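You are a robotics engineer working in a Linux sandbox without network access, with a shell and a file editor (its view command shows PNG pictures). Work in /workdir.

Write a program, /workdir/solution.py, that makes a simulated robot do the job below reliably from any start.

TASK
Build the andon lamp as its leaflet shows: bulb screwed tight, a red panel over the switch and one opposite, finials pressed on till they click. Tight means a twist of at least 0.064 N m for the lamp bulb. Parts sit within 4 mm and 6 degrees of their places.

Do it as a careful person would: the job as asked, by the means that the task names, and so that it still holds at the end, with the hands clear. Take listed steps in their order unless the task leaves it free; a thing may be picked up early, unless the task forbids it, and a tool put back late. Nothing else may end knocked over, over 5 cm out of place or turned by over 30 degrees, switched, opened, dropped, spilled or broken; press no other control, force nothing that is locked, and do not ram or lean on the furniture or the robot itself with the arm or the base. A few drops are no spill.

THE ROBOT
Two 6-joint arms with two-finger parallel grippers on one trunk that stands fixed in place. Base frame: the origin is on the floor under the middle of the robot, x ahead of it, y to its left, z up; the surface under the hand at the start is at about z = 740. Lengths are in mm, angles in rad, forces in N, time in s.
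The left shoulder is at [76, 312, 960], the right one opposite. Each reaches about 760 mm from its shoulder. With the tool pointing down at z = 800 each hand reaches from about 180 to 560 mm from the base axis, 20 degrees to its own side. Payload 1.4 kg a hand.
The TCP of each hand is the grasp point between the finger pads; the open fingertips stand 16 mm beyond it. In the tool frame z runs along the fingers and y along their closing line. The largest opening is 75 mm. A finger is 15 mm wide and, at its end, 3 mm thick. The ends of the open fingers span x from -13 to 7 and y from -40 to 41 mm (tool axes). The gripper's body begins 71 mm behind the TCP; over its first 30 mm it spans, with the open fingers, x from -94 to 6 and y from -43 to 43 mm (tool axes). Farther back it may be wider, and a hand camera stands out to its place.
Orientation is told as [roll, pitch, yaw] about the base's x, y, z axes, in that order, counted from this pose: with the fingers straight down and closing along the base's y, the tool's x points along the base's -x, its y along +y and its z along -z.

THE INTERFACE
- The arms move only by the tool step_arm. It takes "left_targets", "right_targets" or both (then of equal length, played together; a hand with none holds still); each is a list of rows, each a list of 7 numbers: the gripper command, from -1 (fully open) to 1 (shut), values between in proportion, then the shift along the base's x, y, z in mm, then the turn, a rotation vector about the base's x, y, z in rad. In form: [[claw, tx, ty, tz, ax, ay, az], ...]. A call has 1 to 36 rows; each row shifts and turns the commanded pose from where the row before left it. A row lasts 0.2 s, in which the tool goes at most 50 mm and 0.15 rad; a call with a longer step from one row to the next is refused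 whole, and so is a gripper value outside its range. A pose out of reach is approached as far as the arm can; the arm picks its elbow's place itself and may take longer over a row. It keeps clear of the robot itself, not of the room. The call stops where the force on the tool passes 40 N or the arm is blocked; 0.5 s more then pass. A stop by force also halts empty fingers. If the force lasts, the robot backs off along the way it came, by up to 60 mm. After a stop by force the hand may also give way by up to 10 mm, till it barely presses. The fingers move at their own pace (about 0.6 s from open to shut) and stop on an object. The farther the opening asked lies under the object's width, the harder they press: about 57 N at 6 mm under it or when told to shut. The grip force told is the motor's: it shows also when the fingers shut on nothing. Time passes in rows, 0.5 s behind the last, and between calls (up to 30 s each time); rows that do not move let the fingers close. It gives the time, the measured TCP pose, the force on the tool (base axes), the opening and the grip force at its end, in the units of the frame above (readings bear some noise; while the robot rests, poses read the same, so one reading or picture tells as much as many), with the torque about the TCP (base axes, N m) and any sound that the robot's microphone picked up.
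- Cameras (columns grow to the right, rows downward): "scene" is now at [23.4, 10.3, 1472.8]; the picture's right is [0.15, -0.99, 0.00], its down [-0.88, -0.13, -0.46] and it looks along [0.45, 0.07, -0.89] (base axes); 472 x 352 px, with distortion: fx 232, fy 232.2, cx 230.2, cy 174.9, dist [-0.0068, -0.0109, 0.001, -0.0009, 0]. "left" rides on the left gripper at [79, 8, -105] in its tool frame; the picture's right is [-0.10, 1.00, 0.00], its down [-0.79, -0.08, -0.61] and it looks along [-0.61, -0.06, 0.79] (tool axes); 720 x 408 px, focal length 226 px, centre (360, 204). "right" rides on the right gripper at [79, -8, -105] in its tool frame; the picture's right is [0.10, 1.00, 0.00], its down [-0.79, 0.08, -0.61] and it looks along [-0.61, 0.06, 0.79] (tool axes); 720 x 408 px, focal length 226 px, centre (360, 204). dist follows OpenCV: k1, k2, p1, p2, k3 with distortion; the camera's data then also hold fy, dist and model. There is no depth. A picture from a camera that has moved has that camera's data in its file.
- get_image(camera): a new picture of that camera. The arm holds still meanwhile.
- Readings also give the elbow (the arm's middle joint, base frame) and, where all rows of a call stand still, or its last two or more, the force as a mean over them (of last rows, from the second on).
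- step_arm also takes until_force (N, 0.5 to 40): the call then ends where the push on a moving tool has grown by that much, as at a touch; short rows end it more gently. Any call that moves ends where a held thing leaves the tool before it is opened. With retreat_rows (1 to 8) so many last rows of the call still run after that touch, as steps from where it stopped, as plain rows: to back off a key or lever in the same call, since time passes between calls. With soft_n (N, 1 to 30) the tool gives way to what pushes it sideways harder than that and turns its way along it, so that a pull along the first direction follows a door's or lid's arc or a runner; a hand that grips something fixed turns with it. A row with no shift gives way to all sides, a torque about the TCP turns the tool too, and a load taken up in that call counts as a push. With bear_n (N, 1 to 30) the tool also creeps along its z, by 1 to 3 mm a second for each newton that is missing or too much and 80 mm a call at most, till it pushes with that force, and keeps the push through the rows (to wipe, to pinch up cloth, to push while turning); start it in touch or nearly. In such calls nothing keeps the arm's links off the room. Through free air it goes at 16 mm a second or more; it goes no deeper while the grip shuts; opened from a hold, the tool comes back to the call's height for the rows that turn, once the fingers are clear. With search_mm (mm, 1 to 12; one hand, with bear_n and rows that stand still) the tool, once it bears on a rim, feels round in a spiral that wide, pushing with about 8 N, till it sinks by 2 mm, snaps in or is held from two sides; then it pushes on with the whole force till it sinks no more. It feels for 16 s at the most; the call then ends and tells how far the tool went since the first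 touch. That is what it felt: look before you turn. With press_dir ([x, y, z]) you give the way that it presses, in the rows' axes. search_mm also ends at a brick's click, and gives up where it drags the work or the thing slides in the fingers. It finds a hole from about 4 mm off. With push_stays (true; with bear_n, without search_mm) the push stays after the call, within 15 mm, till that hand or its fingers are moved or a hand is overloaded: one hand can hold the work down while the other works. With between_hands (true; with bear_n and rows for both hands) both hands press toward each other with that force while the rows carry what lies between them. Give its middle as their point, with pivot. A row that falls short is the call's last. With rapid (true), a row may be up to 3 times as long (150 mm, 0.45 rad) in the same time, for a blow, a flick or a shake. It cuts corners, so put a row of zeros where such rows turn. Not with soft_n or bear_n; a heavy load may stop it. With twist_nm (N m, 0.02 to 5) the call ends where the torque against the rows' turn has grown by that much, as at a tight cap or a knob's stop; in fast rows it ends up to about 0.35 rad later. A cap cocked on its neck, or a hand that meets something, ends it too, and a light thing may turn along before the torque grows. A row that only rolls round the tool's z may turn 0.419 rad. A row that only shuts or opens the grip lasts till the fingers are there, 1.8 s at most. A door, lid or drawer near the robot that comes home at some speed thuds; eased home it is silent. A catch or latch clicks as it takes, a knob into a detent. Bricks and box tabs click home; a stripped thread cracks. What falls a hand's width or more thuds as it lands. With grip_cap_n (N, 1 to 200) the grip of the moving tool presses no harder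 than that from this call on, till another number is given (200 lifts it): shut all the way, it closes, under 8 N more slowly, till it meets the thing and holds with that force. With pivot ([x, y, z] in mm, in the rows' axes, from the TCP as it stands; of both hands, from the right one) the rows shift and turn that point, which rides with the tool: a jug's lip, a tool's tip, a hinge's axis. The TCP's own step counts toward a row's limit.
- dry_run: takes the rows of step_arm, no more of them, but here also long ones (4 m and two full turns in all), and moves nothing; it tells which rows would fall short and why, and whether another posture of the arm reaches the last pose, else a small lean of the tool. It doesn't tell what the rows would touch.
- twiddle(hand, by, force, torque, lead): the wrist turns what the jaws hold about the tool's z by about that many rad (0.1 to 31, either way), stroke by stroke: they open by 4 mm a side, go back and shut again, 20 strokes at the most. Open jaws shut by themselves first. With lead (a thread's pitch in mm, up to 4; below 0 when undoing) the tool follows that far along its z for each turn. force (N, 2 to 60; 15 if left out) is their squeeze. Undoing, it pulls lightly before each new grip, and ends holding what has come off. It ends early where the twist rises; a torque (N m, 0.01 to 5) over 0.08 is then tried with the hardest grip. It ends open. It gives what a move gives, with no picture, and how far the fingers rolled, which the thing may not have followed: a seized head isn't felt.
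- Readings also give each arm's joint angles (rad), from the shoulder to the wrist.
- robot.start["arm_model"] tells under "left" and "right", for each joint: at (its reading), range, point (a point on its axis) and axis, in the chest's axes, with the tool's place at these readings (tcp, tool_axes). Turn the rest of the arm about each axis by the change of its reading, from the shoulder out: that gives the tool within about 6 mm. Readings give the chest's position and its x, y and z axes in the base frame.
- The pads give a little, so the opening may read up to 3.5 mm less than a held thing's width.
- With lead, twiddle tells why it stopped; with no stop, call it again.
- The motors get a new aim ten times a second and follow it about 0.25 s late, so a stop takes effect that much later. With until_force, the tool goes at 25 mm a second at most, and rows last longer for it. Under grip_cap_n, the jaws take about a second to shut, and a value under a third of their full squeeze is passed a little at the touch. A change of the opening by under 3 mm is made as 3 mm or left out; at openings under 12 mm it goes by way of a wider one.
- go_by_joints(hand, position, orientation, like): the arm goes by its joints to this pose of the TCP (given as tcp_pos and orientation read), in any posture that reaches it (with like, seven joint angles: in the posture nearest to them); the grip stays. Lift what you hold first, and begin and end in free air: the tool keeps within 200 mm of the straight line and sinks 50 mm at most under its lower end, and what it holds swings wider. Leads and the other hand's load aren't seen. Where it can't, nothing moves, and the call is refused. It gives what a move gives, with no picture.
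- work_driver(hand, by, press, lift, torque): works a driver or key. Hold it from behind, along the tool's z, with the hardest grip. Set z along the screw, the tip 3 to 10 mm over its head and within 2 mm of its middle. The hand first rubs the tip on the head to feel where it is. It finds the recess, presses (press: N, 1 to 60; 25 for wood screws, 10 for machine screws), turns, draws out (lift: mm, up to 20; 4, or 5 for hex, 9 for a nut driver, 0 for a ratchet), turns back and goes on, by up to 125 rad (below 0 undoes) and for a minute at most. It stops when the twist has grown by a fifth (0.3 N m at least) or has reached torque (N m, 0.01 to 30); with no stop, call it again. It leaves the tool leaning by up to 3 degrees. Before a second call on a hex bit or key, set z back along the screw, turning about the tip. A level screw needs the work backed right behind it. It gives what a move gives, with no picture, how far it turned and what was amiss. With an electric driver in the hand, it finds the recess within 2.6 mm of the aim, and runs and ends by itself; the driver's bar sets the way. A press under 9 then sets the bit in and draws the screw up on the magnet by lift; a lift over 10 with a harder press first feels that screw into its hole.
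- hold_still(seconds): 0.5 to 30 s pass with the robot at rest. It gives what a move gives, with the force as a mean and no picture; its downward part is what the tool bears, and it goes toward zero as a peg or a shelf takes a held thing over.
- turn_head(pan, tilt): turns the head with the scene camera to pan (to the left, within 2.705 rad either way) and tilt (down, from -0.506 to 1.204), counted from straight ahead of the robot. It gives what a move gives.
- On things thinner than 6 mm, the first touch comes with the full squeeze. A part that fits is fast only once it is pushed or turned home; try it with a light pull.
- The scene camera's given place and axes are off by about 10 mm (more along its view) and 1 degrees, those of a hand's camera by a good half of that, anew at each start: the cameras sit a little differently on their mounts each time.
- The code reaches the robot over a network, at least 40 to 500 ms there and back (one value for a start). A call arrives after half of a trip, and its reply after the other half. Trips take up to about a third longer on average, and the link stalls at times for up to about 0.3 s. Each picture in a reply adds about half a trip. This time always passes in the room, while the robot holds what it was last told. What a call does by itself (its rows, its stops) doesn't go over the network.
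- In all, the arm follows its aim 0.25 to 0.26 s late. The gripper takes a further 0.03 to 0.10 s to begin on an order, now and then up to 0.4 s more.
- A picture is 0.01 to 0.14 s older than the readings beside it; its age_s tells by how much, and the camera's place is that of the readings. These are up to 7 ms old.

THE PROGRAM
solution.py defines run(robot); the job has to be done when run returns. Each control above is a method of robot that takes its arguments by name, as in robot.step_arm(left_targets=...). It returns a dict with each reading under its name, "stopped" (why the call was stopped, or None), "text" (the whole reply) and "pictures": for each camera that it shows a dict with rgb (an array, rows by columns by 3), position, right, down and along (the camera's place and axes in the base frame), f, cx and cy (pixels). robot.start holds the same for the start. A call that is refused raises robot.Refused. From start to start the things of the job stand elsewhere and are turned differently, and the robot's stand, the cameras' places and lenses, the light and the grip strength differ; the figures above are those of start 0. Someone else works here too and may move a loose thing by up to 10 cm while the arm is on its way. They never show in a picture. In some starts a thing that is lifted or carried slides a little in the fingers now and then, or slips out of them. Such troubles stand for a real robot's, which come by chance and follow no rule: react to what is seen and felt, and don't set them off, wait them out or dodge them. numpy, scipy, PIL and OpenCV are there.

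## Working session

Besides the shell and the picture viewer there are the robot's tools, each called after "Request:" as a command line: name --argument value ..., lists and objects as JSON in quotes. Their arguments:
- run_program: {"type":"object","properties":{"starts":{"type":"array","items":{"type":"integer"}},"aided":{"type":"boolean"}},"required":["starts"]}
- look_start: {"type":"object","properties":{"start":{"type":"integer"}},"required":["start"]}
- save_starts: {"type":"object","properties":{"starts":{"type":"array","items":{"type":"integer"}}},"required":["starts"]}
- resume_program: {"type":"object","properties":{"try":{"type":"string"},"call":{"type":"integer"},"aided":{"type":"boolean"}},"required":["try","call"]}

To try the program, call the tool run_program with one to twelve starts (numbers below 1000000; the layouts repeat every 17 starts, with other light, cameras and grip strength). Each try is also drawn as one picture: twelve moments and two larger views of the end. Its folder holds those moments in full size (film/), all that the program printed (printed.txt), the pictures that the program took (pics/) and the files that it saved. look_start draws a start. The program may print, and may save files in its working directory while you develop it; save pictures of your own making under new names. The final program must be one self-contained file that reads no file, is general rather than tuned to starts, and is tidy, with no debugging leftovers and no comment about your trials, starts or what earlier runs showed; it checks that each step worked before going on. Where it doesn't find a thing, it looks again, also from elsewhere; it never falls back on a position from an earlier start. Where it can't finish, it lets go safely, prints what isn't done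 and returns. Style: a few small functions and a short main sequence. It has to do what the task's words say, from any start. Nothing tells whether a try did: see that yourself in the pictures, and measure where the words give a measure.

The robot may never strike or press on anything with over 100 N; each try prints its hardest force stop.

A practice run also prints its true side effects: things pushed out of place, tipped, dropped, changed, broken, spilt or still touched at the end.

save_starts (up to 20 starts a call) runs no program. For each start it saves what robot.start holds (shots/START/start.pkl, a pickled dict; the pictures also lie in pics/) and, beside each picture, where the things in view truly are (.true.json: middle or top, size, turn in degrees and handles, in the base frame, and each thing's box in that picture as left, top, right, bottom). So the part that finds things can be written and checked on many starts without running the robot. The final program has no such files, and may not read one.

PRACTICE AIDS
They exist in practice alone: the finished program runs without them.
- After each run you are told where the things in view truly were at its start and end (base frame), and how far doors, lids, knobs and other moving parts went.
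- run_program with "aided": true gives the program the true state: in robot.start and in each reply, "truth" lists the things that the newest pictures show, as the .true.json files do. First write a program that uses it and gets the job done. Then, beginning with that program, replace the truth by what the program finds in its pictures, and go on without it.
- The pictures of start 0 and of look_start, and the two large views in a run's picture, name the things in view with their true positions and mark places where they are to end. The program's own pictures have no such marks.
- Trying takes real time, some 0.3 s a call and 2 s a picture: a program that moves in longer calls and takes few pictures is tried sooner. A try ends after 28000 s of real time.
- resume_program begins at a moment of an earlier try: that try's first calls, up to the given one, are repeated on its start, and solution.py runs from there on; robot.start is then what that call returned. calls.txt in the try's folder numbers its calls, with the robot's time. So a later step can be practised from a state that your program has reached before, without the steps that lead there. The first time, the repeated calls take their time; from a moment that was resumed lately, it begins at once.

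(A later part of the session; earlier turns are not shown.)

```bash
cd /workdir && ls && cat x7.py
```

```text
__pycache__
body.pkl
bundle.py
close
cset.py
dat.py
dbg.py
det
dev.py
dset.py
ed.py
ex.py
finials.pkl
grip.pkl
hooks.py
ins.sh
kin.py
lay.py
lg.sh
lv.py
mk.py
mont.py
pics
pl.py
rec.py
runs
scene.pkl
shots
solution.py
src
src_c7
src_c8
src_c9
start0
t1.py
t10.py
t11.py
t12.py
t13.py
t14.py
t15.py
t16.py
t17.py
t18.py
t19.py
t2.py
t20.py
t21.py
t22.py
t23.py
t24.py
t25.py
t26.py
t27.py
t28.py
t29.py
t3.py
t30.py
t31.py
t32.py
t33.py
t34.py
t35.py
t36.py
t37.py
t38.py
t39.py
t4.py
t40.py
t41.py
t42.py
t43.py
t44.py
t45.py
t46.py
t47.py
t48.py
t49.py
t5.py
t50.py
t51.py
t52.py
t53.py
t54.py
t55.py
t56.py
t57.py
t58.py
t59.py
t6.py
t60.py
t61.py
t62.py
t63.py
t64.py
t65.py
t66.py
t67.py
t68.py
t69.py
t7.py
t70.py
t8.py
t9.py
toy.py
v
x1.py
x2.py
x3.py
x4.py
x5.py
x6.py
x7.py

def panel_steps(v, back, lead, lean, n):
    if v == 'B':
        return [(0, back + 9 * Z, lean, STILL), (6, back - Z, lean, STILL), (3, back - Z, lean, -0.5 * Z),
                (6, lead - Z, lean, lead - 0.5 * Z), (7, lead - 3 * Z, 0.2 * lean, lead - Z), (6, -3 * Z, STILL, 0.5 * lead - 2 * Z), (3, -3 * Z, STILL, -2 * Z)]
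    if v == 'D':
        return [(0, back + 9 * Z, lean, STILL), (6, back - Z, lean, STILL), (3, back - Z + 3 * n, lean, -0.5 * Z), (5, back - Z - 3 * n, lean, -0.8 * Z),
                (3, -Z, lean, 0.3 * lead - 0.8 * Z), (4, lead - Z + 2.5 * n, 0.7 * lean, 0.7 * lead - Z), (5, lead - Z - 2.5 * n, 0.3 * lean, 0.7 * lead - 1.5 * Z),
                (5, 2 * n - Z, STILL, 0.3 * lead - 2 * Z), (5, -2 * Z, STILL, -2 * Z)]
    return [(0, 9 * Z, STILL, STILL), (6, -Z, STILL, STILL), (3, 3.5 * n - Z, STILL, -0.8 * Z), (5, -3.5 * n - Z, STILL, -Z), (3, -Z, STILL, 0.6 * lead - 1.2 * Z),
            (3, 3 * n - Z, STILL, -1.5 * Z), (3, -Z, STILL, -0.6 * lead - 1.5 * Z), (3, -3 * n - Z, STILL, -1.5 * Z), (3, -Z, STILL, 0.7 * lead - 2 * Z), (3, -Z, STILL, -0.5 * lead - 2 * Z), (4, -2 * Z, STILL, -2 * Z)]

ERRORS = [(0,0,0),(2.5,1.5,0),(-2.5,-1.5,0),(2.5,-1.5,0),(-2.5,1.5,0),(0,1.5,-6),(4.5,0,0),(-4.5,0,0)]
PLAN = [('BDE'[(k + START) % 3], *e) for e in ERRORS for k in range(3)]

def trials(bench):
    seat = bench.next_seat('red panel')
    catch_up(bench)
    move = next_move(bench, seat); arm, part = move.arm, move.part
    print('  MOVE', arm.name, round(move.cost, 1), move.hold['middle'], move.goal[:3, 3], np.degrees(np.arccos(-(move.goal @ move.hold['tool'])[2, 2])).round())
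    if not arm.held: take(bench, move)
    while PLAN:
        if len(PLAN) % 3 == 0 or 'target' not in locals(): target = line_up(bench, arm, seat, move.goal)
        else: bench.look(arm, [p.part for p in seat.posts]); target = nearest_alike(part.kind, seat.pose, move.goal)
        v, dx, dy, dz = PLAN.pop(0); near = 1
        T = arm.tool @ part.pose; e = true(part.kind, T[:3, 3]); pinch = apply(T, move.hold['middle'])
        if e != '' and abs(e[0][1]) > 2.2:
            fix = pose(pinch, X * e[0][1] / 53) @ pose(-pinch) @ T
            part.pose = arm.taken = inv(arm.tool) @ fix; print('  FIXED', e)
        mouth = raised(target, seat.entry); foot = foot_of(part, mouth); pinch = apply(mouth, move.hold['middle'])
        far = np.sign(arm.tool[1, 2]) * bench.base.pose[:3, 1]
        lead = -near * far; lean = np.cross(Z, lead * 0.07) * (v != 'E'); back = -1.3 * lead * (v != 'E')
        real = mouth
        mouth = pose(pinch + dx * X + dz * Z, X * dy * np.sign(arm.tool[1, 2]) / 115) @ pose(-pinch) @ mouth; foot = foot_of(part, mouth)
        rim = pose(foot + back, lean) @ pose(-foot) @ mouth
        bench.lamp_cover = bench.lamp_cover + np.diag(NUDGED ** 2)
        try:
            arm.settle(raised(rim, 9) @ inv(part.pose), 1.5)
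            n = mm(gap(raised(rim, 9), arm.tool @ part.pose))
            arm.feel(mouth @ inv(part.pose), foot, panel_steps(v, back, lead, lean, X))
            g = mm(gap(real, arm.tool @ part.pose)); f = foot_of(part, arm.tool @ part.pose) - foot_of(part, real)
            F = arm.force
            print('  TRIAL', v, near, dx, dy, dz, 'OK ' if f[2] < -6 else 'BAD', 'foot', f, 'rot', g[3:].round(), 'F', F, 'near', n[:3], 'err', e and e[0], 'J4 %.2f' % arm.q[3])
        except Setback as s:
            print('  TRIAL', v, near, dx, dy, dz, 'SETBACK', s)
            if arm.lost_hold(): raise
        if not back_out(arm, seat, target): print('  STUCK')
    return True

def run(robot):
    bench = Bench(robot)
    steps = [("calibrate the cameras", 2, calibrate), ("find the board", 2, find_board)]
    steps += [("get a hand's bearings", 6, get_bearings, arm) for arm in bench.arms]
    steps += [("find the parts", 4, survey), ("make room", 20, make_room), ("post", 10, fill, bench.seats[3]), ("post", 10, fill, bench.seats[4]), ("trials", 4, trials)]
    for step in steps:
        print('==', step[0], max(a.reply["time"] for a in bench.arms), time.process_time())
        if not persist(bench, *step): break
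    print('== end', max(a.reply["time"] for a in bench.arms), time.process_time())
```

```bash
cd /workdir && cat src/m_handle.py
```

```text
# ---------------------------------------------------------------- taking and setting down

STILL, FINGER_GIVE = np.zeros(3), 5.0
JUST_TAKEN = np.array([0.8, 0.3, 0.8, 0.01, 0.012, 0.01])
SLIPPED = np.array([2, 0.5, 3, 0.02, 0.12, 0.02])
LET_GO = np.array([3, 3, 5, 0.12, 0.12, 0.05])
HOME = np.array([0.4, 0.4, 0.5, 0.005, 0.005, 0.01])
ROCKING = np.array([[0, 68, 0], [-68, 0, 0], 0 * Z, X, Y, 0 * Z]) * 0.008
WOBBLY = ROCKING @ ROCKING.T + np.diag(STANDING ** 2) / 2


def nearest_alike(kind, T, other):
    poses = T @ spin(2, np.arange(0, 2 * np.pi, 0.02)) if kind in ROUND else alike(kind, T)
    poses = np.r_[poses, poses @ UPSIDE_DOWN] if kind in REVERSIBLE else poses
    return poses[(poses[:, :3, :3] * other[:3, :3]).sum((1, 2)).argmax()]


def confirm(bench, arm, part):
    """Corrects the pose of a thing by a picture from where the hand begins its approach."""
    if part is bench.base:
        if bench.look(arm).lamp_amiss:
            raise Setback("the base is not where it was")
        return
    before = part.pose  #dbg
    view = bench.look(arm, [part])
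    print("  seen", round(view.quality, 2), round(part.share, 2), round(part.length), mm(gap(before, part.pose)))  #dbg
    if part.share < 0.42 and part.length > 40 and part.unseen < 2:
        part.doubted, part.unseen = True, part.unseen + 1
        raise Setback(f"the {part.kind} is not where it was")


def grip(bench, move):
    """Comes to a thing along the fingers, and shuts them on it; gives the pose that the tool was to have."""
    arm, hold, part = move.arm, move.hold, move.part
    if move.cost == np.inf:
        raise Setback("no grasp reaches the part")
    arm.claw = claw_for(hold["width"] + SPARE)
    back = slid(-hold["approach"], Z)
    bench.travel(arm, arm.reachable(part.pose @ hold["tool"] @ back))
    confirm(bench, arm, part)
    tool = part.pose @ hold["tool"]
    shift = norm(gap(arm.tool, tool @ back)[:3])
    if shift > 30:
        raise Setback(f"the {part.kind} has moved")
    if shift > 2:
        arm.settle(tool @ back, tries=1)
    try:
        arm.settle(tool, tries=1)
        print("  at grasp", mm(gap(tool, arm.tool)), arm.force, true(part.kind, part.pose[:3, 3]))  #dbg
        if 1.5 < norm(gap(tool, arm.tool)[:3]) < 6:
            arm.settle(tool, tries=1)
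        if norm(gap(tool, arm.tool)[:3]) > 6:
            raise Setback(f"the fingers do not get round the {part.kind}")
        arm.set_fingers(0, grip_cap_n=15 if part.kind == "bulb" else 200)
        print("  shut", arm.width, hold["width"], arm.reply[arm.name + "_gripper_force"], mm(gap(tool, arm.tool)), arm.force)  #dbg
        if not max(hold["narrow"] - 3.8, 1.2) < arm.width < hold["width"] + 2.5:
            raise Setback(f"the fingers missed the {part.kind}")
    except Setback:
        part.doubted = part is not bench.base
        arm.balked.append(arm.angles(tool)[0])
        let_go(arm, hold)
        raise
    return tool


def take(bench, move):
    """Picks a part up with the grasp of a move."""
    arm, part, tool = move.arm, move.part, grip(bench, move)
    offset, lift = (inv(arm.tool) @ tool)[:3, 3] * [1, 0, 1], part.lift
    arm.way_back = Move(0, part, arm, move.hold, part.pose)
    part.pose, part.cover = pose(offset) @ inv(move.hold["tool"]), np.diag(SEEN_TWICE ** 2)
    part.landmark, part.lift, part.unseen, part.balks = False, LIFT, 0, 9 * (move.hold["width"] > move.hold["narrow"])
    arm.held, arm.taken, arm.approach, arm.grip = part, part.pose, move.hold["approach"], arm.width
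    arm.glide(raised(arm.tool, lift + 8))


def let_go(arm, hold):
    """Takes the strain off the hand, opens it and draws it back."""
    arm.play([(arm.aim + arm.q) / 2, arm.q])
    arm.set_fingers(hold["width"] + SPARE)
    if arm.held:
        arm.held.pose, arm.held = arm.tool @ arm.held.pose, None
    arm.glide(arm.tool @ slid(-hold["approach"] - 4, Z))


def check_grasp(bench, arm, view):
    """Finds where the held part sits in the fingers now; a panel shows only its edge, which tells no slip."""
    part, tool = arm.held, arm.tool
    turn = block_diag(tool[:3, :3], tool[:3, :3])
    firm, slipped = (fitted(part.kind, raised(tool @ arm.taken, -sunk), turn @ np.diag(spread ** 2) @ turn.T,
                            [view], bench.bodies()) for sunk, spread in ((0, JUST_TAKEN), (3, SLIPPED)))
    print("  grasp", round(firm.share, 2), round(slipped.share, 2), round(firm.length), mm(gap(arm.taken, inv(tool) @ firm.pose)), mm(gap(arm.taken, inv(tool) @ slipped.pose)))  #dbg
    part.pose = inv(tool) @ firm.pose
    if slipped.share > max(firm.share + 0.1, 0.4) and "panel" not in part.kind:
        part.pose = arm.taken = inv(tool) @ slipped.pose


def put_down(bench, move):
    """Sets the held part down on the board."""
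    arm, part = move.arm, move.part
    bench.travel(arm, arm.reachable(raised(move.goal, LIFT) @ inv(part.pose)))
    check_grasp(bench, arm, bench.look(arm))
    arm.glide(raised(move.goal, -2) @ inv(part.pose), shake=True)
    let_go(arm, move.hold)
    if move.rest is not None:
        part.pose, part.rest, part.doubted = move.ends, move.rest, True


def slide_base(bench, goal):
    """Pinches the wall of the battery pocket, and slides the bare base over the board."""
    move = best_move(bench, bench.base, first_holds(bench, bench.base), goal[None], 0)
    arm, _ = move.arm, grip(bench, move)
    tool, middle, aim, moved = arm.tool, bench.base.pose[:3, 3], STILL, np.eye(4)
    end = goal[:3, 3] + FINGER_GIVE * unit(goal[:3, 3] - middle)
    try:
        for _ in range(4):
            left = (end - apply(moved, middle)) * [1, 1, 0]
            if norm(left) > 3:
                arm.feel(tool, tool[:3, 3], [(0, aim, STILL, -Z), (4 + int(norm(left) / 3), aim + left, STILL, -Z),
                                             (4, aim + left, STILL, -Z)])
                aim, step = aim + left, gap(tool, arm.tool) * [1, 1, 0, 0, 0, 1]
                moved = nudged(tool, step) @ inv(tool)
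                print("  slid", mm(gap(tool, arm.tool)), arm.force, arm.width)  #dbg
    finally:
        bench.move_lamp(moved)
        bench.lamp_cover = bench.lamp_cover + np.diag(NUDGED ** 2) * 6
        let_go(arm, move.hold)
    bench.look(arm)
    print("  base", mm(twist(moved))[[0, 1, 5]], mm(twist(bench.base.pose))[[0, 1, 5]])  #dbg


# ---------------------------------------------------------------- putting parts in

def line_up(bench, arm, seat, goal):
    """Brings the held part just over its seat, by the pictures; gives the pose in which it is seated."""
    part, posts = arm.held, [post.part for post in seat.posts]
    height = seat.entry + HOVER
    target = nearest_alike(part.kind, seat.pose, goal)
    bench.travel(arm, arm.reachable(pose(seat.aside()) @ raised(target, height) @ inv(part.pose)))
    for count in range(4):
        view = bench.look(arm, posts)
        if view.lamp_amiss:
            raise Setback("the lamp is not where it was")
        check_grasp(bench, arm, view)
        target = nearest_alike(part.kind, seat.pose, goal)
        miss = gap(arm.tool @ part.pose, raised(target, height))
        print("  over", round(view.quality, 2), view.lamp, mm(miss), "lamp", mm(twist(bench.base.pose))[[0, 1, 5]], "seat", (seat.pose - bench.base.pose @ seat.local)[:2, 3], [round(float(p.share), 2) for p in posts], true(part.kind, (arm.tool @ part.pose)[:3, 3]))  #dbg
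        if norm(miss[:2]) < 6 and norm(miss[2:] * [1, 150, 150, 150]) < 8:
            return target
        if norm(miss[:2]) > 30:
            break
        arm.settle(raised(target, height) @ inv(part.pose), tries=1)
    raise Setback(f"the {part.kind} does not come into line with its seat")


def height_over(arm, target):
    return (arm.tool @ arm.held.pose - target)[2, 3]


def way_in(arm, seat, mouth):
    """The corner with which the held part leads into the mouth of its seat, and the turn that dips that corner."""
    tool, foot = mouth @ inv(arm.held.pose), foot_of(arm.held, mouth)
    leads = np.array([(a, b, 0) for a, b in CORNERS]) * (seat.slopes > 0)
    axes = seat.base.pose[:3, :3].T
    leans = np.cross(Z, (leads * seat.slopes) @ axes)
    reach = arm.angles(np.array([pose(foot, lean) @ pose(-foot) @ tool for lean in leans]))[1]
    pick = (reach.clip(None, 0.08) + RANDOM.uniform(0, 0.04, 4)).argmax()
    return leads[pick] @ axes, leans[pick]


def touch_down(arm, rim):
    """Sets the held part on the rim of its seat, and takes its height in the fingers from that touch."""
    part = arm.held
    arm.feel(rim @ inv(part.pose), foot_of(part, rim),
             [(0, 9 * Z, STILL, STILL), (6, -2 * Z, STILL, STILL), (5, -2 * Z, STILL, -3 * Z), (3, -2 * Z, STILL, -3 * Z)])
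    print("  touch", mm(gap(rim, arm.tool @ part.pose)), arm.force)  #dbg
    slip = inv(arm.tool) @ raised(arm.tool, min(-height_over(arm, rim), 3))
    part.pose, arm.taken = slip @ part.pose, slip @ arm.taken


def enter(arm, seat, target):
    """Feels the held part into the mouth of its seat; tells whether it went in."""
    mouth = raised(target, seat.entry)
    foot, (lead, lean) = foot_of(arm.held, mouth), way_in(arm, seat, mouth)
    back = -lead * (3.8 if seat.kind == "post" else 2 if seat.posts else 2.6)
    rim = pose(foot + back, lean) @ pose(-foot) @ mouth
    arm.settle(raised(rim, 9) @ inv(arm.held.pose), 1.5)
    print("  near", mm(gap(raised(rim, 9), arm.tool @ arm.held.pose)), lead)  #dbg
    if seat.posts:
        steps = [(0, back + 9 * Z, lean, STILL), (6, back - Z, lean, STILL), (5, 4 * lead - Z, lean, STILL),
                 (5, 4 * lead - 7 * Z, 0.3 * lean, STILL), (4, 2 * lead - 11 * Z, STILL, -Z),
                 (6, -min(15, seat.entry + 3) * Z, STILL, -Z)]
    else:
        touch_down(arm, rim)
        steps = [(0, back - Z, lean, -3 * Z), (10, lead - Z, lean, lead - 3 * Z),
                 (6, -2 * Z, STILL, 0.5 * lead - 3 * Z), (8, -4 * Z, STILL, -3 * Z)]
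    arm.feel(mouth @ inv(arm.held.pose), foot, steps)
    print("  in", mm(gap(mouth, arm.tool @ arm.held.pose)), arm.force, arm.torque * 100)  #dbg
    return height_over(arm, mouth) < -(min(7.5, seat.entry - 3) if seat.posts else 3.5)


def slide_down(arm, target, drop):
    """Wiggles the held part down its seat till it is this high above it, or sinks no more."""
    tool, foot = target @ inv(arm.held.pose), foot_of(arm.held, target)
    sway = 1.5 * target[:3, 0] * ("panel" in arm.held.kind)
    push = 0.5
    while push < 6 and height_over(arm, target) > drop + 0.5:
        before = height_over(arm, target)
        heights = np.linspace(before, max(before - 15 if before < 55 else 45, drop - 2), 5)
        rows = 2 + int(before - heights[-1]) // 16
        sides = np.array([0, 1, -1, 1, -1]) * (before < 55)
        arm.feel(tool, foot, [(rows * (k > 0), h * Z, STILL, s * sway - push * Z) for k, (h, s) in enumerate(zip(heights, sides))]
                 + [(4, heights[-1] * Z, STILL, -push * Z)])
        print("  down", mm(gap(target, arm.tool @ arm.held.pose)), push, arm.force, arm.torque * 100, said(arm.reply))  #dbg
        push += 2 * (height_over(arm, target) > heights[-1] + 3) + 3 * (height_over(arm, target) > before - 1)


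def back_out(arm, seat, target):
    """Lifts the held part straight out of its seat; tells whether it came free."""
    arm.play([arm.q])
    for pull in (0, 2, 4):
        height = height_over(arm, target)
        top = max(height, seat.entry + HOVER)
        arm.feel(raised(arm.tool, -height), foot_of(arm.held, target),
                 [(0, height * Z, STILL, STILL), (6 + int(top - height) // 5, top * Z, STILL, pull * Z)])
        if height_over(arm, target) > seat.entry + 3:
            return True
    return False


def check_seat(bench, arm, seat, part):
    """Looks whether a part that was let go sits in its seat, from more sides as long as that isn't plain."""
    left, part.pose = part.pose, nearest_alike(part.kind, seat.pose, part.pose)
    part.rest, part.seated = None, True
    views = [bench.look(arm)]
    for last in (False, False, True):
        home, amiss = (fitted(part.kind, T, spread, views[-2:], bench.bodies([part]))
                       for T, spread in ((part.pose, HOME), (left, LET_GO)))
        off = gap(nearest_alike(part.kind, part.pose, amiss.pose), amiss.pose)
        astray = amiss.share > max(home.share + 0.15, 0.55) and (norm(off[:3]) > 3.5 or norm(off[3:]) > 0.1)
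        print("  check", round(views[-1].quality, 2), round(home.share, 2), round(home.length), mm(gap(part.pose, home.pose)), round(amiss.share, 2), round(amiss.length), mm(off), true(part.kind, part.pose[:3, 3]))  #dbg
        if not astray and (max(home.share, amiss.share) > 0.3 if last else home.share > 0.5 and home.length > 50):
            seat.part, part.landmark = part, part.kind == "post"
            part.cover = WOBBLY if part.landmark else part.cover
            return
        views += [] if last else close_view(bench, part, views)
    part.pose, part.seated, part.doubted, part.lift = amiss.pose, False, True, max(LIFT, seat.entry + HOVER)
    raise Setback(f"the {part.kind} does not sit in its seat")


def put_in(bench, seat, move):
    """Sets the held part into its seat."""
    arm, part = move.arm, move.part
    drop = (move.goal - seat.pose)[2, 3]
    part.balks += 1
    target = line_up(bench, arm, seat, move.goal)
    bench.lamp_cover, arm.heard = bench.lamp_cover + np.diag(NUDGED ** 2), ""
    try:
        if enter(arm, seat, target):
            slide_down(arm, target, drop)
    except Setback:
        if arm.lost_hold():
            raise
    seat.fast |= seat.kind == "finial" and snapped(arm)
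    highest = min(drop + seat.entry / 2, seat.entry - 3)
    if height_over(arm, target) > highest and not snapped(arm) and back_out(arm, seat, target):
        raise Setback(f"the {part.kind} does not go in")
    let_go(arm, move.hold)
    check_seat(bench, arm, seat, part)


# ---------------------------------------------------------------- pressing a finial on

def snapped(arm):
    return "snap" in arm.heard or "click" in arm.heard


def pressing_move(bench, finial):
    """A way to hold a finial on its pin with which the arm can press hard."""
    options = []
    for arm in bench.arms:
        holds = grasps("finial")[grasps("finial")["width"] < 17]
        q, reach = arm.angles(finial.pose @ holds["tool"])
        holds = holds[reach > 0]
        holds["price"] += (40 - arm.strength(q[reach > 0])).clip(0) / 2
        options += [(arm, holds)] * bool(len(holds))
    return best_move(bench, finial, options, finial.pose[None], 0)


def press_finial(bench, seat):
    """Takes hold of a finial that sits on its pin, and presses ever harder till it snaps on."""
    move = pressing_move(bench, seat.part)
    arm, _ = move.arm, grip(bench, move)
    tool, foot, arm.heard = arm.tool, foot_of(seat.part, seat.part.pose), ""
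    bench.lamp_cover = bench.lamp_cover + np.diag(NUDGED ** 2)
    print("  pressing", arm.name, round(move.cost, 1), np.degrees(np.arccos(-tool[2, 2])).round(), arm.strength(arm.q[None]))  #dbg
    try:
        for push in np.linspace(4, np.clip(arm.strength(arm.q[None])[0], 10, 37), 12):
            sunk = (arm.tool - tool)[2, 3] * Z
            arm.feel(tool, foot, [(0, sunk, STILL, (3 - push) * Z), (5, sunk, STILL, -push * Z)])
            print("  press", round(push), mm(gap(tool, arm.tool)), arm.force, arm.width, said(arm.reply))  #dbg
            if snapped(arm) or norm(gap(tool, arm.tool)[:3]) > 20:
                break
        arm.feel(tool, foot, [(0, sunk, STILL, -push * Z), (7, -Z, STILL, STILL)])
    finally:
        seat.fast = snapped(arm)
        let_go(arm, move.hold)
    if not seat.fast:
        arm.balked.append(arm.angles(tool)[0])
        raise Setback("the finial does not snap on")


# ---------------------------------------------------------------- screwing the bulb in

BULB_WIDTH, BULB_SQUEEZE, BULB_TWIST, PITCH, BULB_DOWN = 32, 12, 0.1, 2.7, RECESS_FLOOR + 41


def longest_stroke(bench, middle):
    """The arm that can turn farthest round the bulb, the pose at which it begins, and the angle."""
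    angles, strokes = np.linspace(0, -4 * np.pi, 145), []
    for arm, tilt in itertools.product(bench.arms, np.linspace(-0.9, 0.9, 9)):
        tools = pose(middle) @ spin(2, angles) @ spin(1, tilt) @ TOOL_DOWN @ slid(-8, Z)
        q, reach = arm.angles(np.stack([tools, tools @ slid(-45, Z)]))
        room = arm_clearance(arm, q[0], bench.obstacles(t for t in bench.things if t.kind == "bulb"), BULB_WIDTH + SPARE)
        good = (reach[0] > 0.06) & (room > 4) & np.r_[True, abs(np.diff(q[0], axis=0)).max(1) < 0.3]
        for first in np.flatnonzero(good[:72] & (reach[1, :72] > 0.02)):
            count = np.r_[good[first:first + 28], False].argmin()
            worth = -angles[count - 1] - abs(tilt) + 2 * reach[0, first:first + count].min().clip(None, 0.2)
            strokes.append((worth, arm, tools[first], -angles[count - 1]))
    if not strokes:
        raise Setback("no hand can turn the bulb")
    return max(strokes, key=lambda stroke: stroke[0])[1:]


def turn_stroke(arm, tool, middle, angle):
    """Turns the bulb by one stroke, pressing it down meanwhile; tells how far, and whether the twist stopped it."""
    rows, push, tight = 4 + int(angle / 0.1), -6 * Z, False
    arm.set_fingers(0, grip_cap_n=BULB_SQUEEZE)
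    try:
        if abs(arm.width - BULB_WIDTH) > 4:
            raise Setback("the fingers missed the bulb")
        arm.feel(tool, middle, [(0, STILL, STILL, STILL), (4, STILL, STILL, push)])
        arm.feel(tool, middle, [(0, STILL, STILL, push), (rows, STILL, -angle * Z, push)], twist_nm=BULB_TWIST)
        arm.feel(tool, middle, [(0, STILL, -angle * Z, push), (4, STILL, -angle * Z, -Z)])
    except Setback:
        tight = "torque grew" in (arm.reply["stopped"] or "")
        if not tight:
            raise
    finally:
        print("  stroke", tight, mm(gap(tool, arm.tool)), arm.width, arm.force, arm.torque * 100, said(arm.reply)[:60])  #dbg
        arm.set_fingers(BULB_WIDTH + SPARE + 6)
    arm.move([arm.aim])
    turned = (1 - gap(tool, arm.tool)[5]) % (2 * np.pi) - 1
    arm.feel(tool, middle, [(0, STILL, -turned * Z, STILL), (5 + int(turned / 0.13), STILL, STILL, STILL),
                            (5, STILL, STILL, STILL)])
    return turned, tight


def screw_bulb(bench, seat):
    """Screws the bulb in, stroke by stroke, till it is down its thread and the twist has stopped two strokes running."""
    bulb = seat.part
    arm, tool, angle = longest_stroke(bench, apply(bulb.pose, 7 * Z))
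    print("  strokes", arm.name, angle, tool[2, 2])  #dbg
    tool, stops = pose(-bulb.pose[:3, 3]) @ tool, 0
    arm.claw = claw_for(BULB_WIDTH + SPARE)
    bench.travel(arm, arm.reachable(pose(bulb.pose[:3, 3]) @ tool @ slid(-45, Z)))
    if bench.look(arm).lamp_amiss:
        raise Setback("the lamp is not where it was")
    arm.glide(pose(bulb.pose[:3, 3]) @ tool, shake=True)
    try:
        for _ in range(int(30 / angle) + 3):
            turned, tight = turn_stroke(arm, pose(bulb.pose[:3, 3]) @ tool, apply(bulb.pose, 7 * Z), angle)
            sunk = min(turned * PITCH / (2 * np.pi), bulb.pose[2, 3] - BULB_DOWN)
            bulb.pose, stops = raised(bulb.pose, -sunk), (stops + 1) * tight
            bench.lamp_cover = bench.lamp_cover + np.diag(NUDGED ** 2)
            bench.look(arm)
            print("  bulb", round(turned, 2), bulb.pose[2, 3].round(1), mm(twist(bench.base.pose))[[0, 1, 5]], true("bulb", 0 * Z), true("holder", 0 * Z))  #dbg
            seat.fast = stops > 1 and turned < 0.5 and bulb.pose[2, 3] < BULB_DOWN + PITCH
            if seat.fast:
                return
    finally:
        bulb.doubted = not seat.fast
        arm.glide(pose(bulb.pose[:3, 3]) @ tool @ slid(-45, Z))
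    raise Setback("the bulb does not get tight")
```

Request:
run_program --starts '[81,91,84,86,94,93]' --aided true

```text
start 81: the program ran to its end; ended at 965 s after 288 calls; force stops 0; side effects: an panel3 is still touched; picture: runs/028_start81/film.png
truly, at the start (base frame, mm): battery pack middle [270.0, -195.0, 759.0], turned 171.0 degrees; bulb holder middle [448.0, -220.0, 766.0], turned 100.0 degrees; lamp post middle [515.0, -120.0, 839.0], turned -90.0 degrees; red lamp panel middle [283.0, 220.0, 813.0], turned -90.0 degrees; plain rail middle [390.0, 325.0, 756.0], turned 0.0 degrees; lamp post middle [515.0, -180.0, 839.0], turned -90.0 degrees; cream lamp panel middle [353.0, 220.0, 813.0], turned -90.0 degrees; plain rail middle [316.0, 401.0, 756.0], turned -177.0 degrees; lamp post middle [515.0, -240.0, 839.0], turned -90.0 degrees; red lamp panel middle [423.0, 220.0, 813.0], turned -90.0 degrees; lipped rail middle [383.0, 533.0, 751.0], turned 31.0 degrees; lamp post middle [515.0, -300.0, 839.0], turned -90.0 degrees; cream lamp panel middle [493.0, 220.0, 813.0], turned -90.0 degrees; lipped rail middle [390.0, 460.0, 762.0], turned 0.0 degrees; lamp bulb middle [562.0, -239.0, 767.0], turned 86.0 degrees; brass finial middle [345.0, -220.0, 760.0], turned -104.0 degrees
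truly, at the end (base frame, mm): battery pack middle [295.0, -241.0, 759.0], turned 171.0 degrees; bulb holder middle [448.0, -220.0, 766.0], turned 100.0 degrees; lamp post middle [495.0, 105.0, 855.0], turned -90.0 degrees; red lamp panel middle [285.0, 220.0, 813.0], turned -90.0 degrees; plain rail middle [390.0, 325.0, 756.0], turned 0.0 degrees; lamp post middle [495.0, -5.0, 855.0], turned -90.0 degrees; cream lamp panel middle [355.0, 220.0, 813.0], turned -90.0 degrees; plain rail middle [316.0, 401.0, 756.0], turned -177.0 degrees; lamp post middle [515.0, -240.0, 839.0], turned -90.0 degrees; red lamp panel middle [489.0, 56.0, 991.0], turned -89.0 degrees; lamp post middle [515.0, -300.0, 839.0], turned -90.0 degrees; cream lamp panel middle [495.0, 220.0, 813.0], turned -90.0 degrees; lamp bulb middle [562.0, -239.0, 767.0], turned 80.0 degrees; brass finial middle [551.0, -138.0, 760.0], turned -135.0 degrees; brass finial middle [345.0, -220.0, 760.0], turned -104.0 degrees; brass finial middle [272.0, -136.0, 760.0], turned -179.0 degrees

start 91: the program ran to its end; ended at 1355 s after 391 calls; force stops 0; side effects: an panel3 is still touched; picture: runs/028_start91/film.png
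truly, at the start (base frame, mm): battery pack middle [242.0, -128.0, 759.0], turned 178.0 degrees; bulb holder middle [379.0, -188.0, 766.0], turned -59.0 degrees; lamp post middle [515.0, -120.0, 839.0], turned -90.0 degrees; red lamp panel middle [283.0, 220.0, 813.0], turned -90.0 degrees; plain rail middle [390.0, 325.0, 756.0], turned 0.0 degrees; lamp post middle [515.0, -180.0, 839.0], turned -90.0 degrees; cream lamp panel middle [353.0, 220.0, 813.0], turned -90.0 degrees; plain rail middle [351.0, 372.0, 756.0], turned 179.0 degrees; lamp post middle [515.0, -240.0, 839.0], turned -90.0 degrees; red lamp panel middle [423.0, 220.0, 813.0], turned -90.0 degrees; lipped rail middle [499.0, 469.0, 762.0], turned 40.0 degrees; lamp post middle [515.0, -300.0, 839.0], turned -90.0 degrees; cream lamp panel middle [493.0, 220.0, 813.0], turned -90.0 degrees; lipped rail middle [332.0, 528.0, 749.0], turned -179.0 degrees; lamp bulb middle [455.0, -323.0, 767.0], turned -14.0 degrees; brass finial middle [582.0, -16.0, 748.0], turned -71.0 degrees
truly, at the end (base frame, mm): battery pack middle [242.0, -128.0, 759.0], turned 178.0 degrees; bulb holder middle [379.0, -188.0, 766.0], turned -59.0 degrees; lamp post middle [503.0, 105.0, 855.0], turned -91.0 degrees; red lamp panel middle [283.0, 220.0, 813.0], turned -90.0 degrees; plain rail middle [390.0, 325.0, 756.0], turned 0.0 degrees; lamp post middle [502.0, -6.0, 855.0], turned -91.0 degrees; cream lamp panel middle [355.0, 220.0, 813.0], turned -90.0 degrees; plain rail middle [351.0, 372.0, 756.0], turned 179.0 degrees; lamp post middle [515.0, -240.0, 839.0], turned -90.0 degrees; red lamp panel middle [497.0, 56.0, 988.0], turned -89.0 degrees; lamp post middle [515.0, -300.0, 839.0], turned -90.0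 degrees; cream lamp panel middle [495.0, 220.0, 813.0], turned -90.0 degrees; lamp bulb middle [458.0, -322.0, 767.0], turned 17.0 degrees; brass finial middle [351.0, -299.0, 759.0], turned -154.0 degrees; brass finial middle [362.0, -118.0, 760.0], turned -85.0 degrees; brass finial middle [561.0, -245.0, 760.0], turned -27.0 degrees

start 84: the program ran to its end; ended at 1134 s after 333 calls; force stops 0; side effects: an panel1 is still touched; picture: runs/028_start84/film.png
truly, at the start (base frame, mm): battery pack middle [429.0, -64.0, 759.0], turned -109.0 degrees; bulb holder middle [296.0, 20.0, 766.0], turned 50.0 degrees; lamp post middle [565.0, -20.0, 839.0], turned -90.0 degrees; red lamp panel middle [333.0, 320.0, 813.0], turned -90.0 degrees; plain rail middle [440.0, 425.0, 756.0], turned 0.0 degrees; lamp post middle [565.0, -80.0, 839.0], turned -90.0 degrees; cream lamp panel middle [403.0, 320.0, 813.0], turned -90.0 degrees; plain rail middle [440.0, 470.0, 756.0], turned 0.0 degrees; lamp post middle [565.0, -140.0, 839.0], turned -90.0 degrees; red lamp panel middle [473.0, 320.0, 813.0], turned -90.0 degrees; lipped rail middle [503.0, 560.0, 762.0], turned -53.0 degrees; lamp post middle [565.0, -200.0, 839.0], turned -90.0 degrees; cream lamp panel middle [543.0, 320.0, 813.0], turned -90.0 degrees; lipped rail middle [404.0, 650.0, 751.0], turned -180.0 degrees; lamp bulb middle [320.0, -185.0, 767.0], turned 175.0 degrees; brass finial middle [642.0, 12.0, 749.0], turned 15.0 degrees
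truly, at the end (base frame, mm): battery pack middle [429.0, -64.0, 759.0], turned -109.0 degrees; bulb holder middle [296.0, 20.0, 766.0], turned 50.0 degrees; lamp post middle [388.0, -127.0, 760.0], turned -160.0 degrees; red lamp panel middle [502.0, 159.0, 990.0], turned -87.0 degrees; plain rail middle [440.0, 425.0, 756.0], turned 0.0 degrees; lamp post middle [505.0, 210.0, 855.0], turned -88.0 degrees; cream lamp panel middle [403.0, 320.0, 813.0], turned -90.0 degrees; plain rail middle [440.0, 470.0, 756.0], turned 0.0 degrees; lamp post middle [507.0, 100.0, 855.0], turned -88.0 degrees; red lamp panel middle [473.0, 320.0, 813.0], turned -90.0 degrees; lamp post middle [565.0, -200.0, 839.0], turned -90.0 degrees; cream lamp panel middle [543.0, 320.0, 813.0], turned -90.0 degrees; lipped rail middle [404.0, 650.0, 751.0], turned -180.0 degrees; lamp bulb middle [320.0, -182.0, 767.0], turned 87.0 degrees; brass finial middle [315.0, -100.0, 760.0], turned -131.0 degrees; brass finial middle [450.0, -268.0, 760.0], turned -155.0 degrees

start 86: the program ran to its end; ended at 1135 s after 332 calls; force stops 0; side effects: an panel1 is still touched; picture: runs/028_start86/film.png
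truly, at the start (base frame, mm): battery pack middle [628.0, 41.0, 755.0], turned 91.0 degrees; bulb holder middle [306.0, -199.0, 766.0], turned -123.0 degrees; lamp post middle [565.0, -170.0, 839.0], turned -90.0 degrees; red lamp panel middle [333.0, 170.0, 813.0], turned -90.0 degrees; plain rail middle [389.0, 271.0, 756.0], turned -12.0 degrees; lamp post middle [565.0, -230.0, 839.0], turned -90.0 degrees; cream lamp panel middle [403.0, 170.0, 813.0], turned -90.0 degrees; plain rail middle [359.0, 419.0, 756.0], turned 172.0 degrees; lamp post middle [565.0, -290.0, 839.0], turned -90.0 degrees; red lamp panel middle [473.0, 170.0, 813.0], turned -90.0 degrees; lipped rail middle [563.0, 358.0, 762.0], turned -75.0 degrees; lamp post middle [565.0, -350.0, 839.0], turned -90.0 degrees; cream lamp panel middle [543.0, 170.0, 813.0], turned -90.0 degrees; lipped rail middle [427.0, 502.0, 751.0], turned -21.0 degrees; lamp bulb middle [326.0, -284.0, 767.0], turned 55.0 degrees; brass finial middle [448.0, 146.0, 760.0], turned 93.0 degrees
truly, at the end (base frame, mm): battery pack middle [434.0, 342.0, 759.0], turned 70.0 degrees; bulb holder middle [306.0, -199.0, 766.0], turned -123.0 degrees; lamp post middle [510.0, 51.0, 855.0], turned -95.0 degrees; red lamp panel middle [502.0, -3.0, 991.0], turned -95.0 degrees; plain rail middle [389.0, 271.0, 756.0], turned -12.0 degrees; lamp post middle [501.0, -59.0, 855.0], turned -95.0 degrees; cream lamp panel middle [405.0, 170.0, 813.0], turned -90.0 degrees; plain rail middle [359.0, 419.0, 756.0], turned 172.0 degrees; lamp post middle [565.0, -290.0, 839.0], turned -90.0 degrees; red lamp panel middle [475.0, 170.0, 813.0], turned -90.0 degrees; lipped rail middle [563.0, 358.0, 762.0], turned -75.0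 degrees; lamp post middle [565.0, -350.0, 839.0], turned -90.0 degrees; cream lamp panel middle [545.0, 170.0, 813.0], turned -90.0 degrees; lipped rail middle [427.0, 502.0, 751.0], turned -21.0 degrees; lamp bulb middle [326.0, -284.0, 767.0], turned 55.0 degrees; brass finial middle [448.0, 146.0, 760.0], turned 93.0 degrees

start 94: the program ran to its end; ended at 1049 s after 318 calls; force stops 0; side effects: an panel1 is still touched; picture: runs/028_start94/film.png
truly, at the start (base frame, mm): battery pack middle [313.0, -56.0, 759.0], turned -167.0 degrees; bulb holder middle [391.0, -170.0, 766.0], turned -21.0 degrees; lamp post middle [565.0, -70.0, 839.0], turned -90.0 degrees; red lamp panel middle [333.0, 270.0, 813.0], turned -90.0 degrees; plain rail middle [440.0, 375.0, 756.0], turned 0.0 degrees; lamp post middle [565.0, -130.0, 839.0], turned -90.0 degrees; cream lamp panel middle [403.0, 270.0, 813.0], turned -90.0 degrees; plain rail middle [455.0, 620.0, 749.0], turned 152.0 degrees; lamp post middle [565.0, -190.0, 839.0], turned -90.0 degrees; red lamp panel middle [473.0, 270.0, 813.0], turned -90.0 degrees; lipped rail middle [440.0, 465.0, 762.0], turned 0.0 degrees; lamp post middle [565.0, -250.0, 839.0], turned -90.0 degrees; cream lamp panel middle [543.0, 270.0, 813.0], turned -90.0 degrees; lipped rail middle [440.0, 510.0, 762.0], turned 0.0 degrees; lamp bulb middle [484.0, -283.0, 767.0], turned 14.0 degrees; brass finial middle [428.0, -107.0, 760.0], turned -7.0 degrees
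truly, at the end (base frame, mm): battery pack middle [313.0, -56.0, 759.0], turned -167.0 degrees; bulb holder middle [391.0, -170.0, 766.0], turned -21.0 degrees; lamp post middle [502.0, 160.0, 855.0], turned -86.0 degrees; red lamp panel middle [501.0, 110.0, 986.0], turned -86.0 degrees; plain rail middle [440.0, 375.0, 756.0], turned 0.0 degrees; lamp post middle [508.0, 50.0, 855.0], turned -86.0 degrees; cream lamp panel middle [403.0, 270.0, 813.0], turned -90.0 degrees; lamp post middle [565.0, -190.0, 839.0], turned -90.0 degrees; red lamp panel middle [473.0, 270.0, 813.0], turned -90.0 degrees; lipped rail middle [440.0, 465.0, 762.0], turned 0.0 degrees; lamp post middle [565.0, -250.0, 839.0], turned -90.0 degrees; cream lamp panel middle [543.0, 270.0, 813.0], turned -90.0 degrees; lamp bulb middle [485.0, -285.0, 767.0], turned -59.0 degrees; brass finial middle [428.0, -107.0, 760.0], turned -7.0 degrees; brass finial middle [415.0, -17.0, 760.0], turned -70.0 degrees; brass finial middle [630.0, -271.0, 748.0], turned 90.0 degrees

start 93: the program ran to its end; ended at 1350 s after 359 calls; force stops 0; side effects: an panel1 is still touched; picture: runs/028_start93/film.png
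truly, at the start (base frame, mm): battery pack middle [310.0, 69.0, 759.0], turned 75.0 degrees; bulb holder middle [398.0, -4.0, 766.0], turned -159.0 degrees; lamp post middle [565.0, -20.0, 839.0], turned -90.0 degrees; red lamp panel middle [333.0, 320.0, 813.0], turned -90.0 degrees; plain rail middle [495.0, 425.0, 756.0], turned 175.0 degrees; lamp post middle [565.0, -80.0, 839.0], turned -90.0 degrees; cream lamp panel middle [403.0, 320.0, 813.0], turned -90.0 degrees; plain rail middle [407.0, 476.0, 756.0], turned -8.0 degrees; lamp post middle [565.0, -140.0, 839.0], turned -90.0 degrees; red lamp panel middle [473.0, 320.0, 813.0], turned -90.0 degrees; lipped rail middle [485.0, 622.0, 749.0], turned -176.0 degrees; lamp post middle [565.0, -200.0, 839.0], turned -90.0 degrees; cream lamp panel middle [543.0, 320.0, 813.0], turned -90.0 degrees; lipped rail middle [440.0, 560.0, 762.0], turned 0.0 degrees; lamp bulb middle [494.0, -230.0, 767.0], turned 62.0 degrees; brass finial middle [369.0, 197.0, 760.0], turned -85.0 degrees
truly, at the end (base frame, mm): battery pack middle [409.0, -132.0, 759.0], turned -68.0 degrees; bulb holder middle [398.0, -4.0, 766.0], turned -159.0 degrees; lamp post middle [518.0, 206.0, 855.0], turned -90.0 degrees; red lamp panel middle [516.0, 152.0, 983.0], turned -89.0 degrees; plain rail middle [495.0, 425.0, 756.0], turned 175.0 degrees; lamp post middle [518.0, 96.0, 855.0], turned -90.0 degrees; cream lamp panel middle [405.0, 320.0, 813.0], turned -90.0 degrees; plain rail middle [407.0, 476.0, 756.0], turned -8.0 degrees; lamp post middle [565.0, -140.0, 839.0], turned -90.0 degrees; red lamp panel middle [475.0, 320.0, 813.0], turned -90.0 degrees; lamp post middle [565.0, -200.0, 839.0], turned -90.0 degrees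; cream lamp panel middle [545.0, 320.0, 813.0], turned -90.0 degrees; lamp bulb middle [497.0, -230.0, 767.0], turned -1.0 degrees; brass finial middle [356.0, 422.0, 760.0], turned -59.0 degrees; brass finial middle [339.0, -90.0, 760.0], turned 173.0 degrees; brass finial middle [388.0, -277.0, 760.0], turned 66.0 degrees
```

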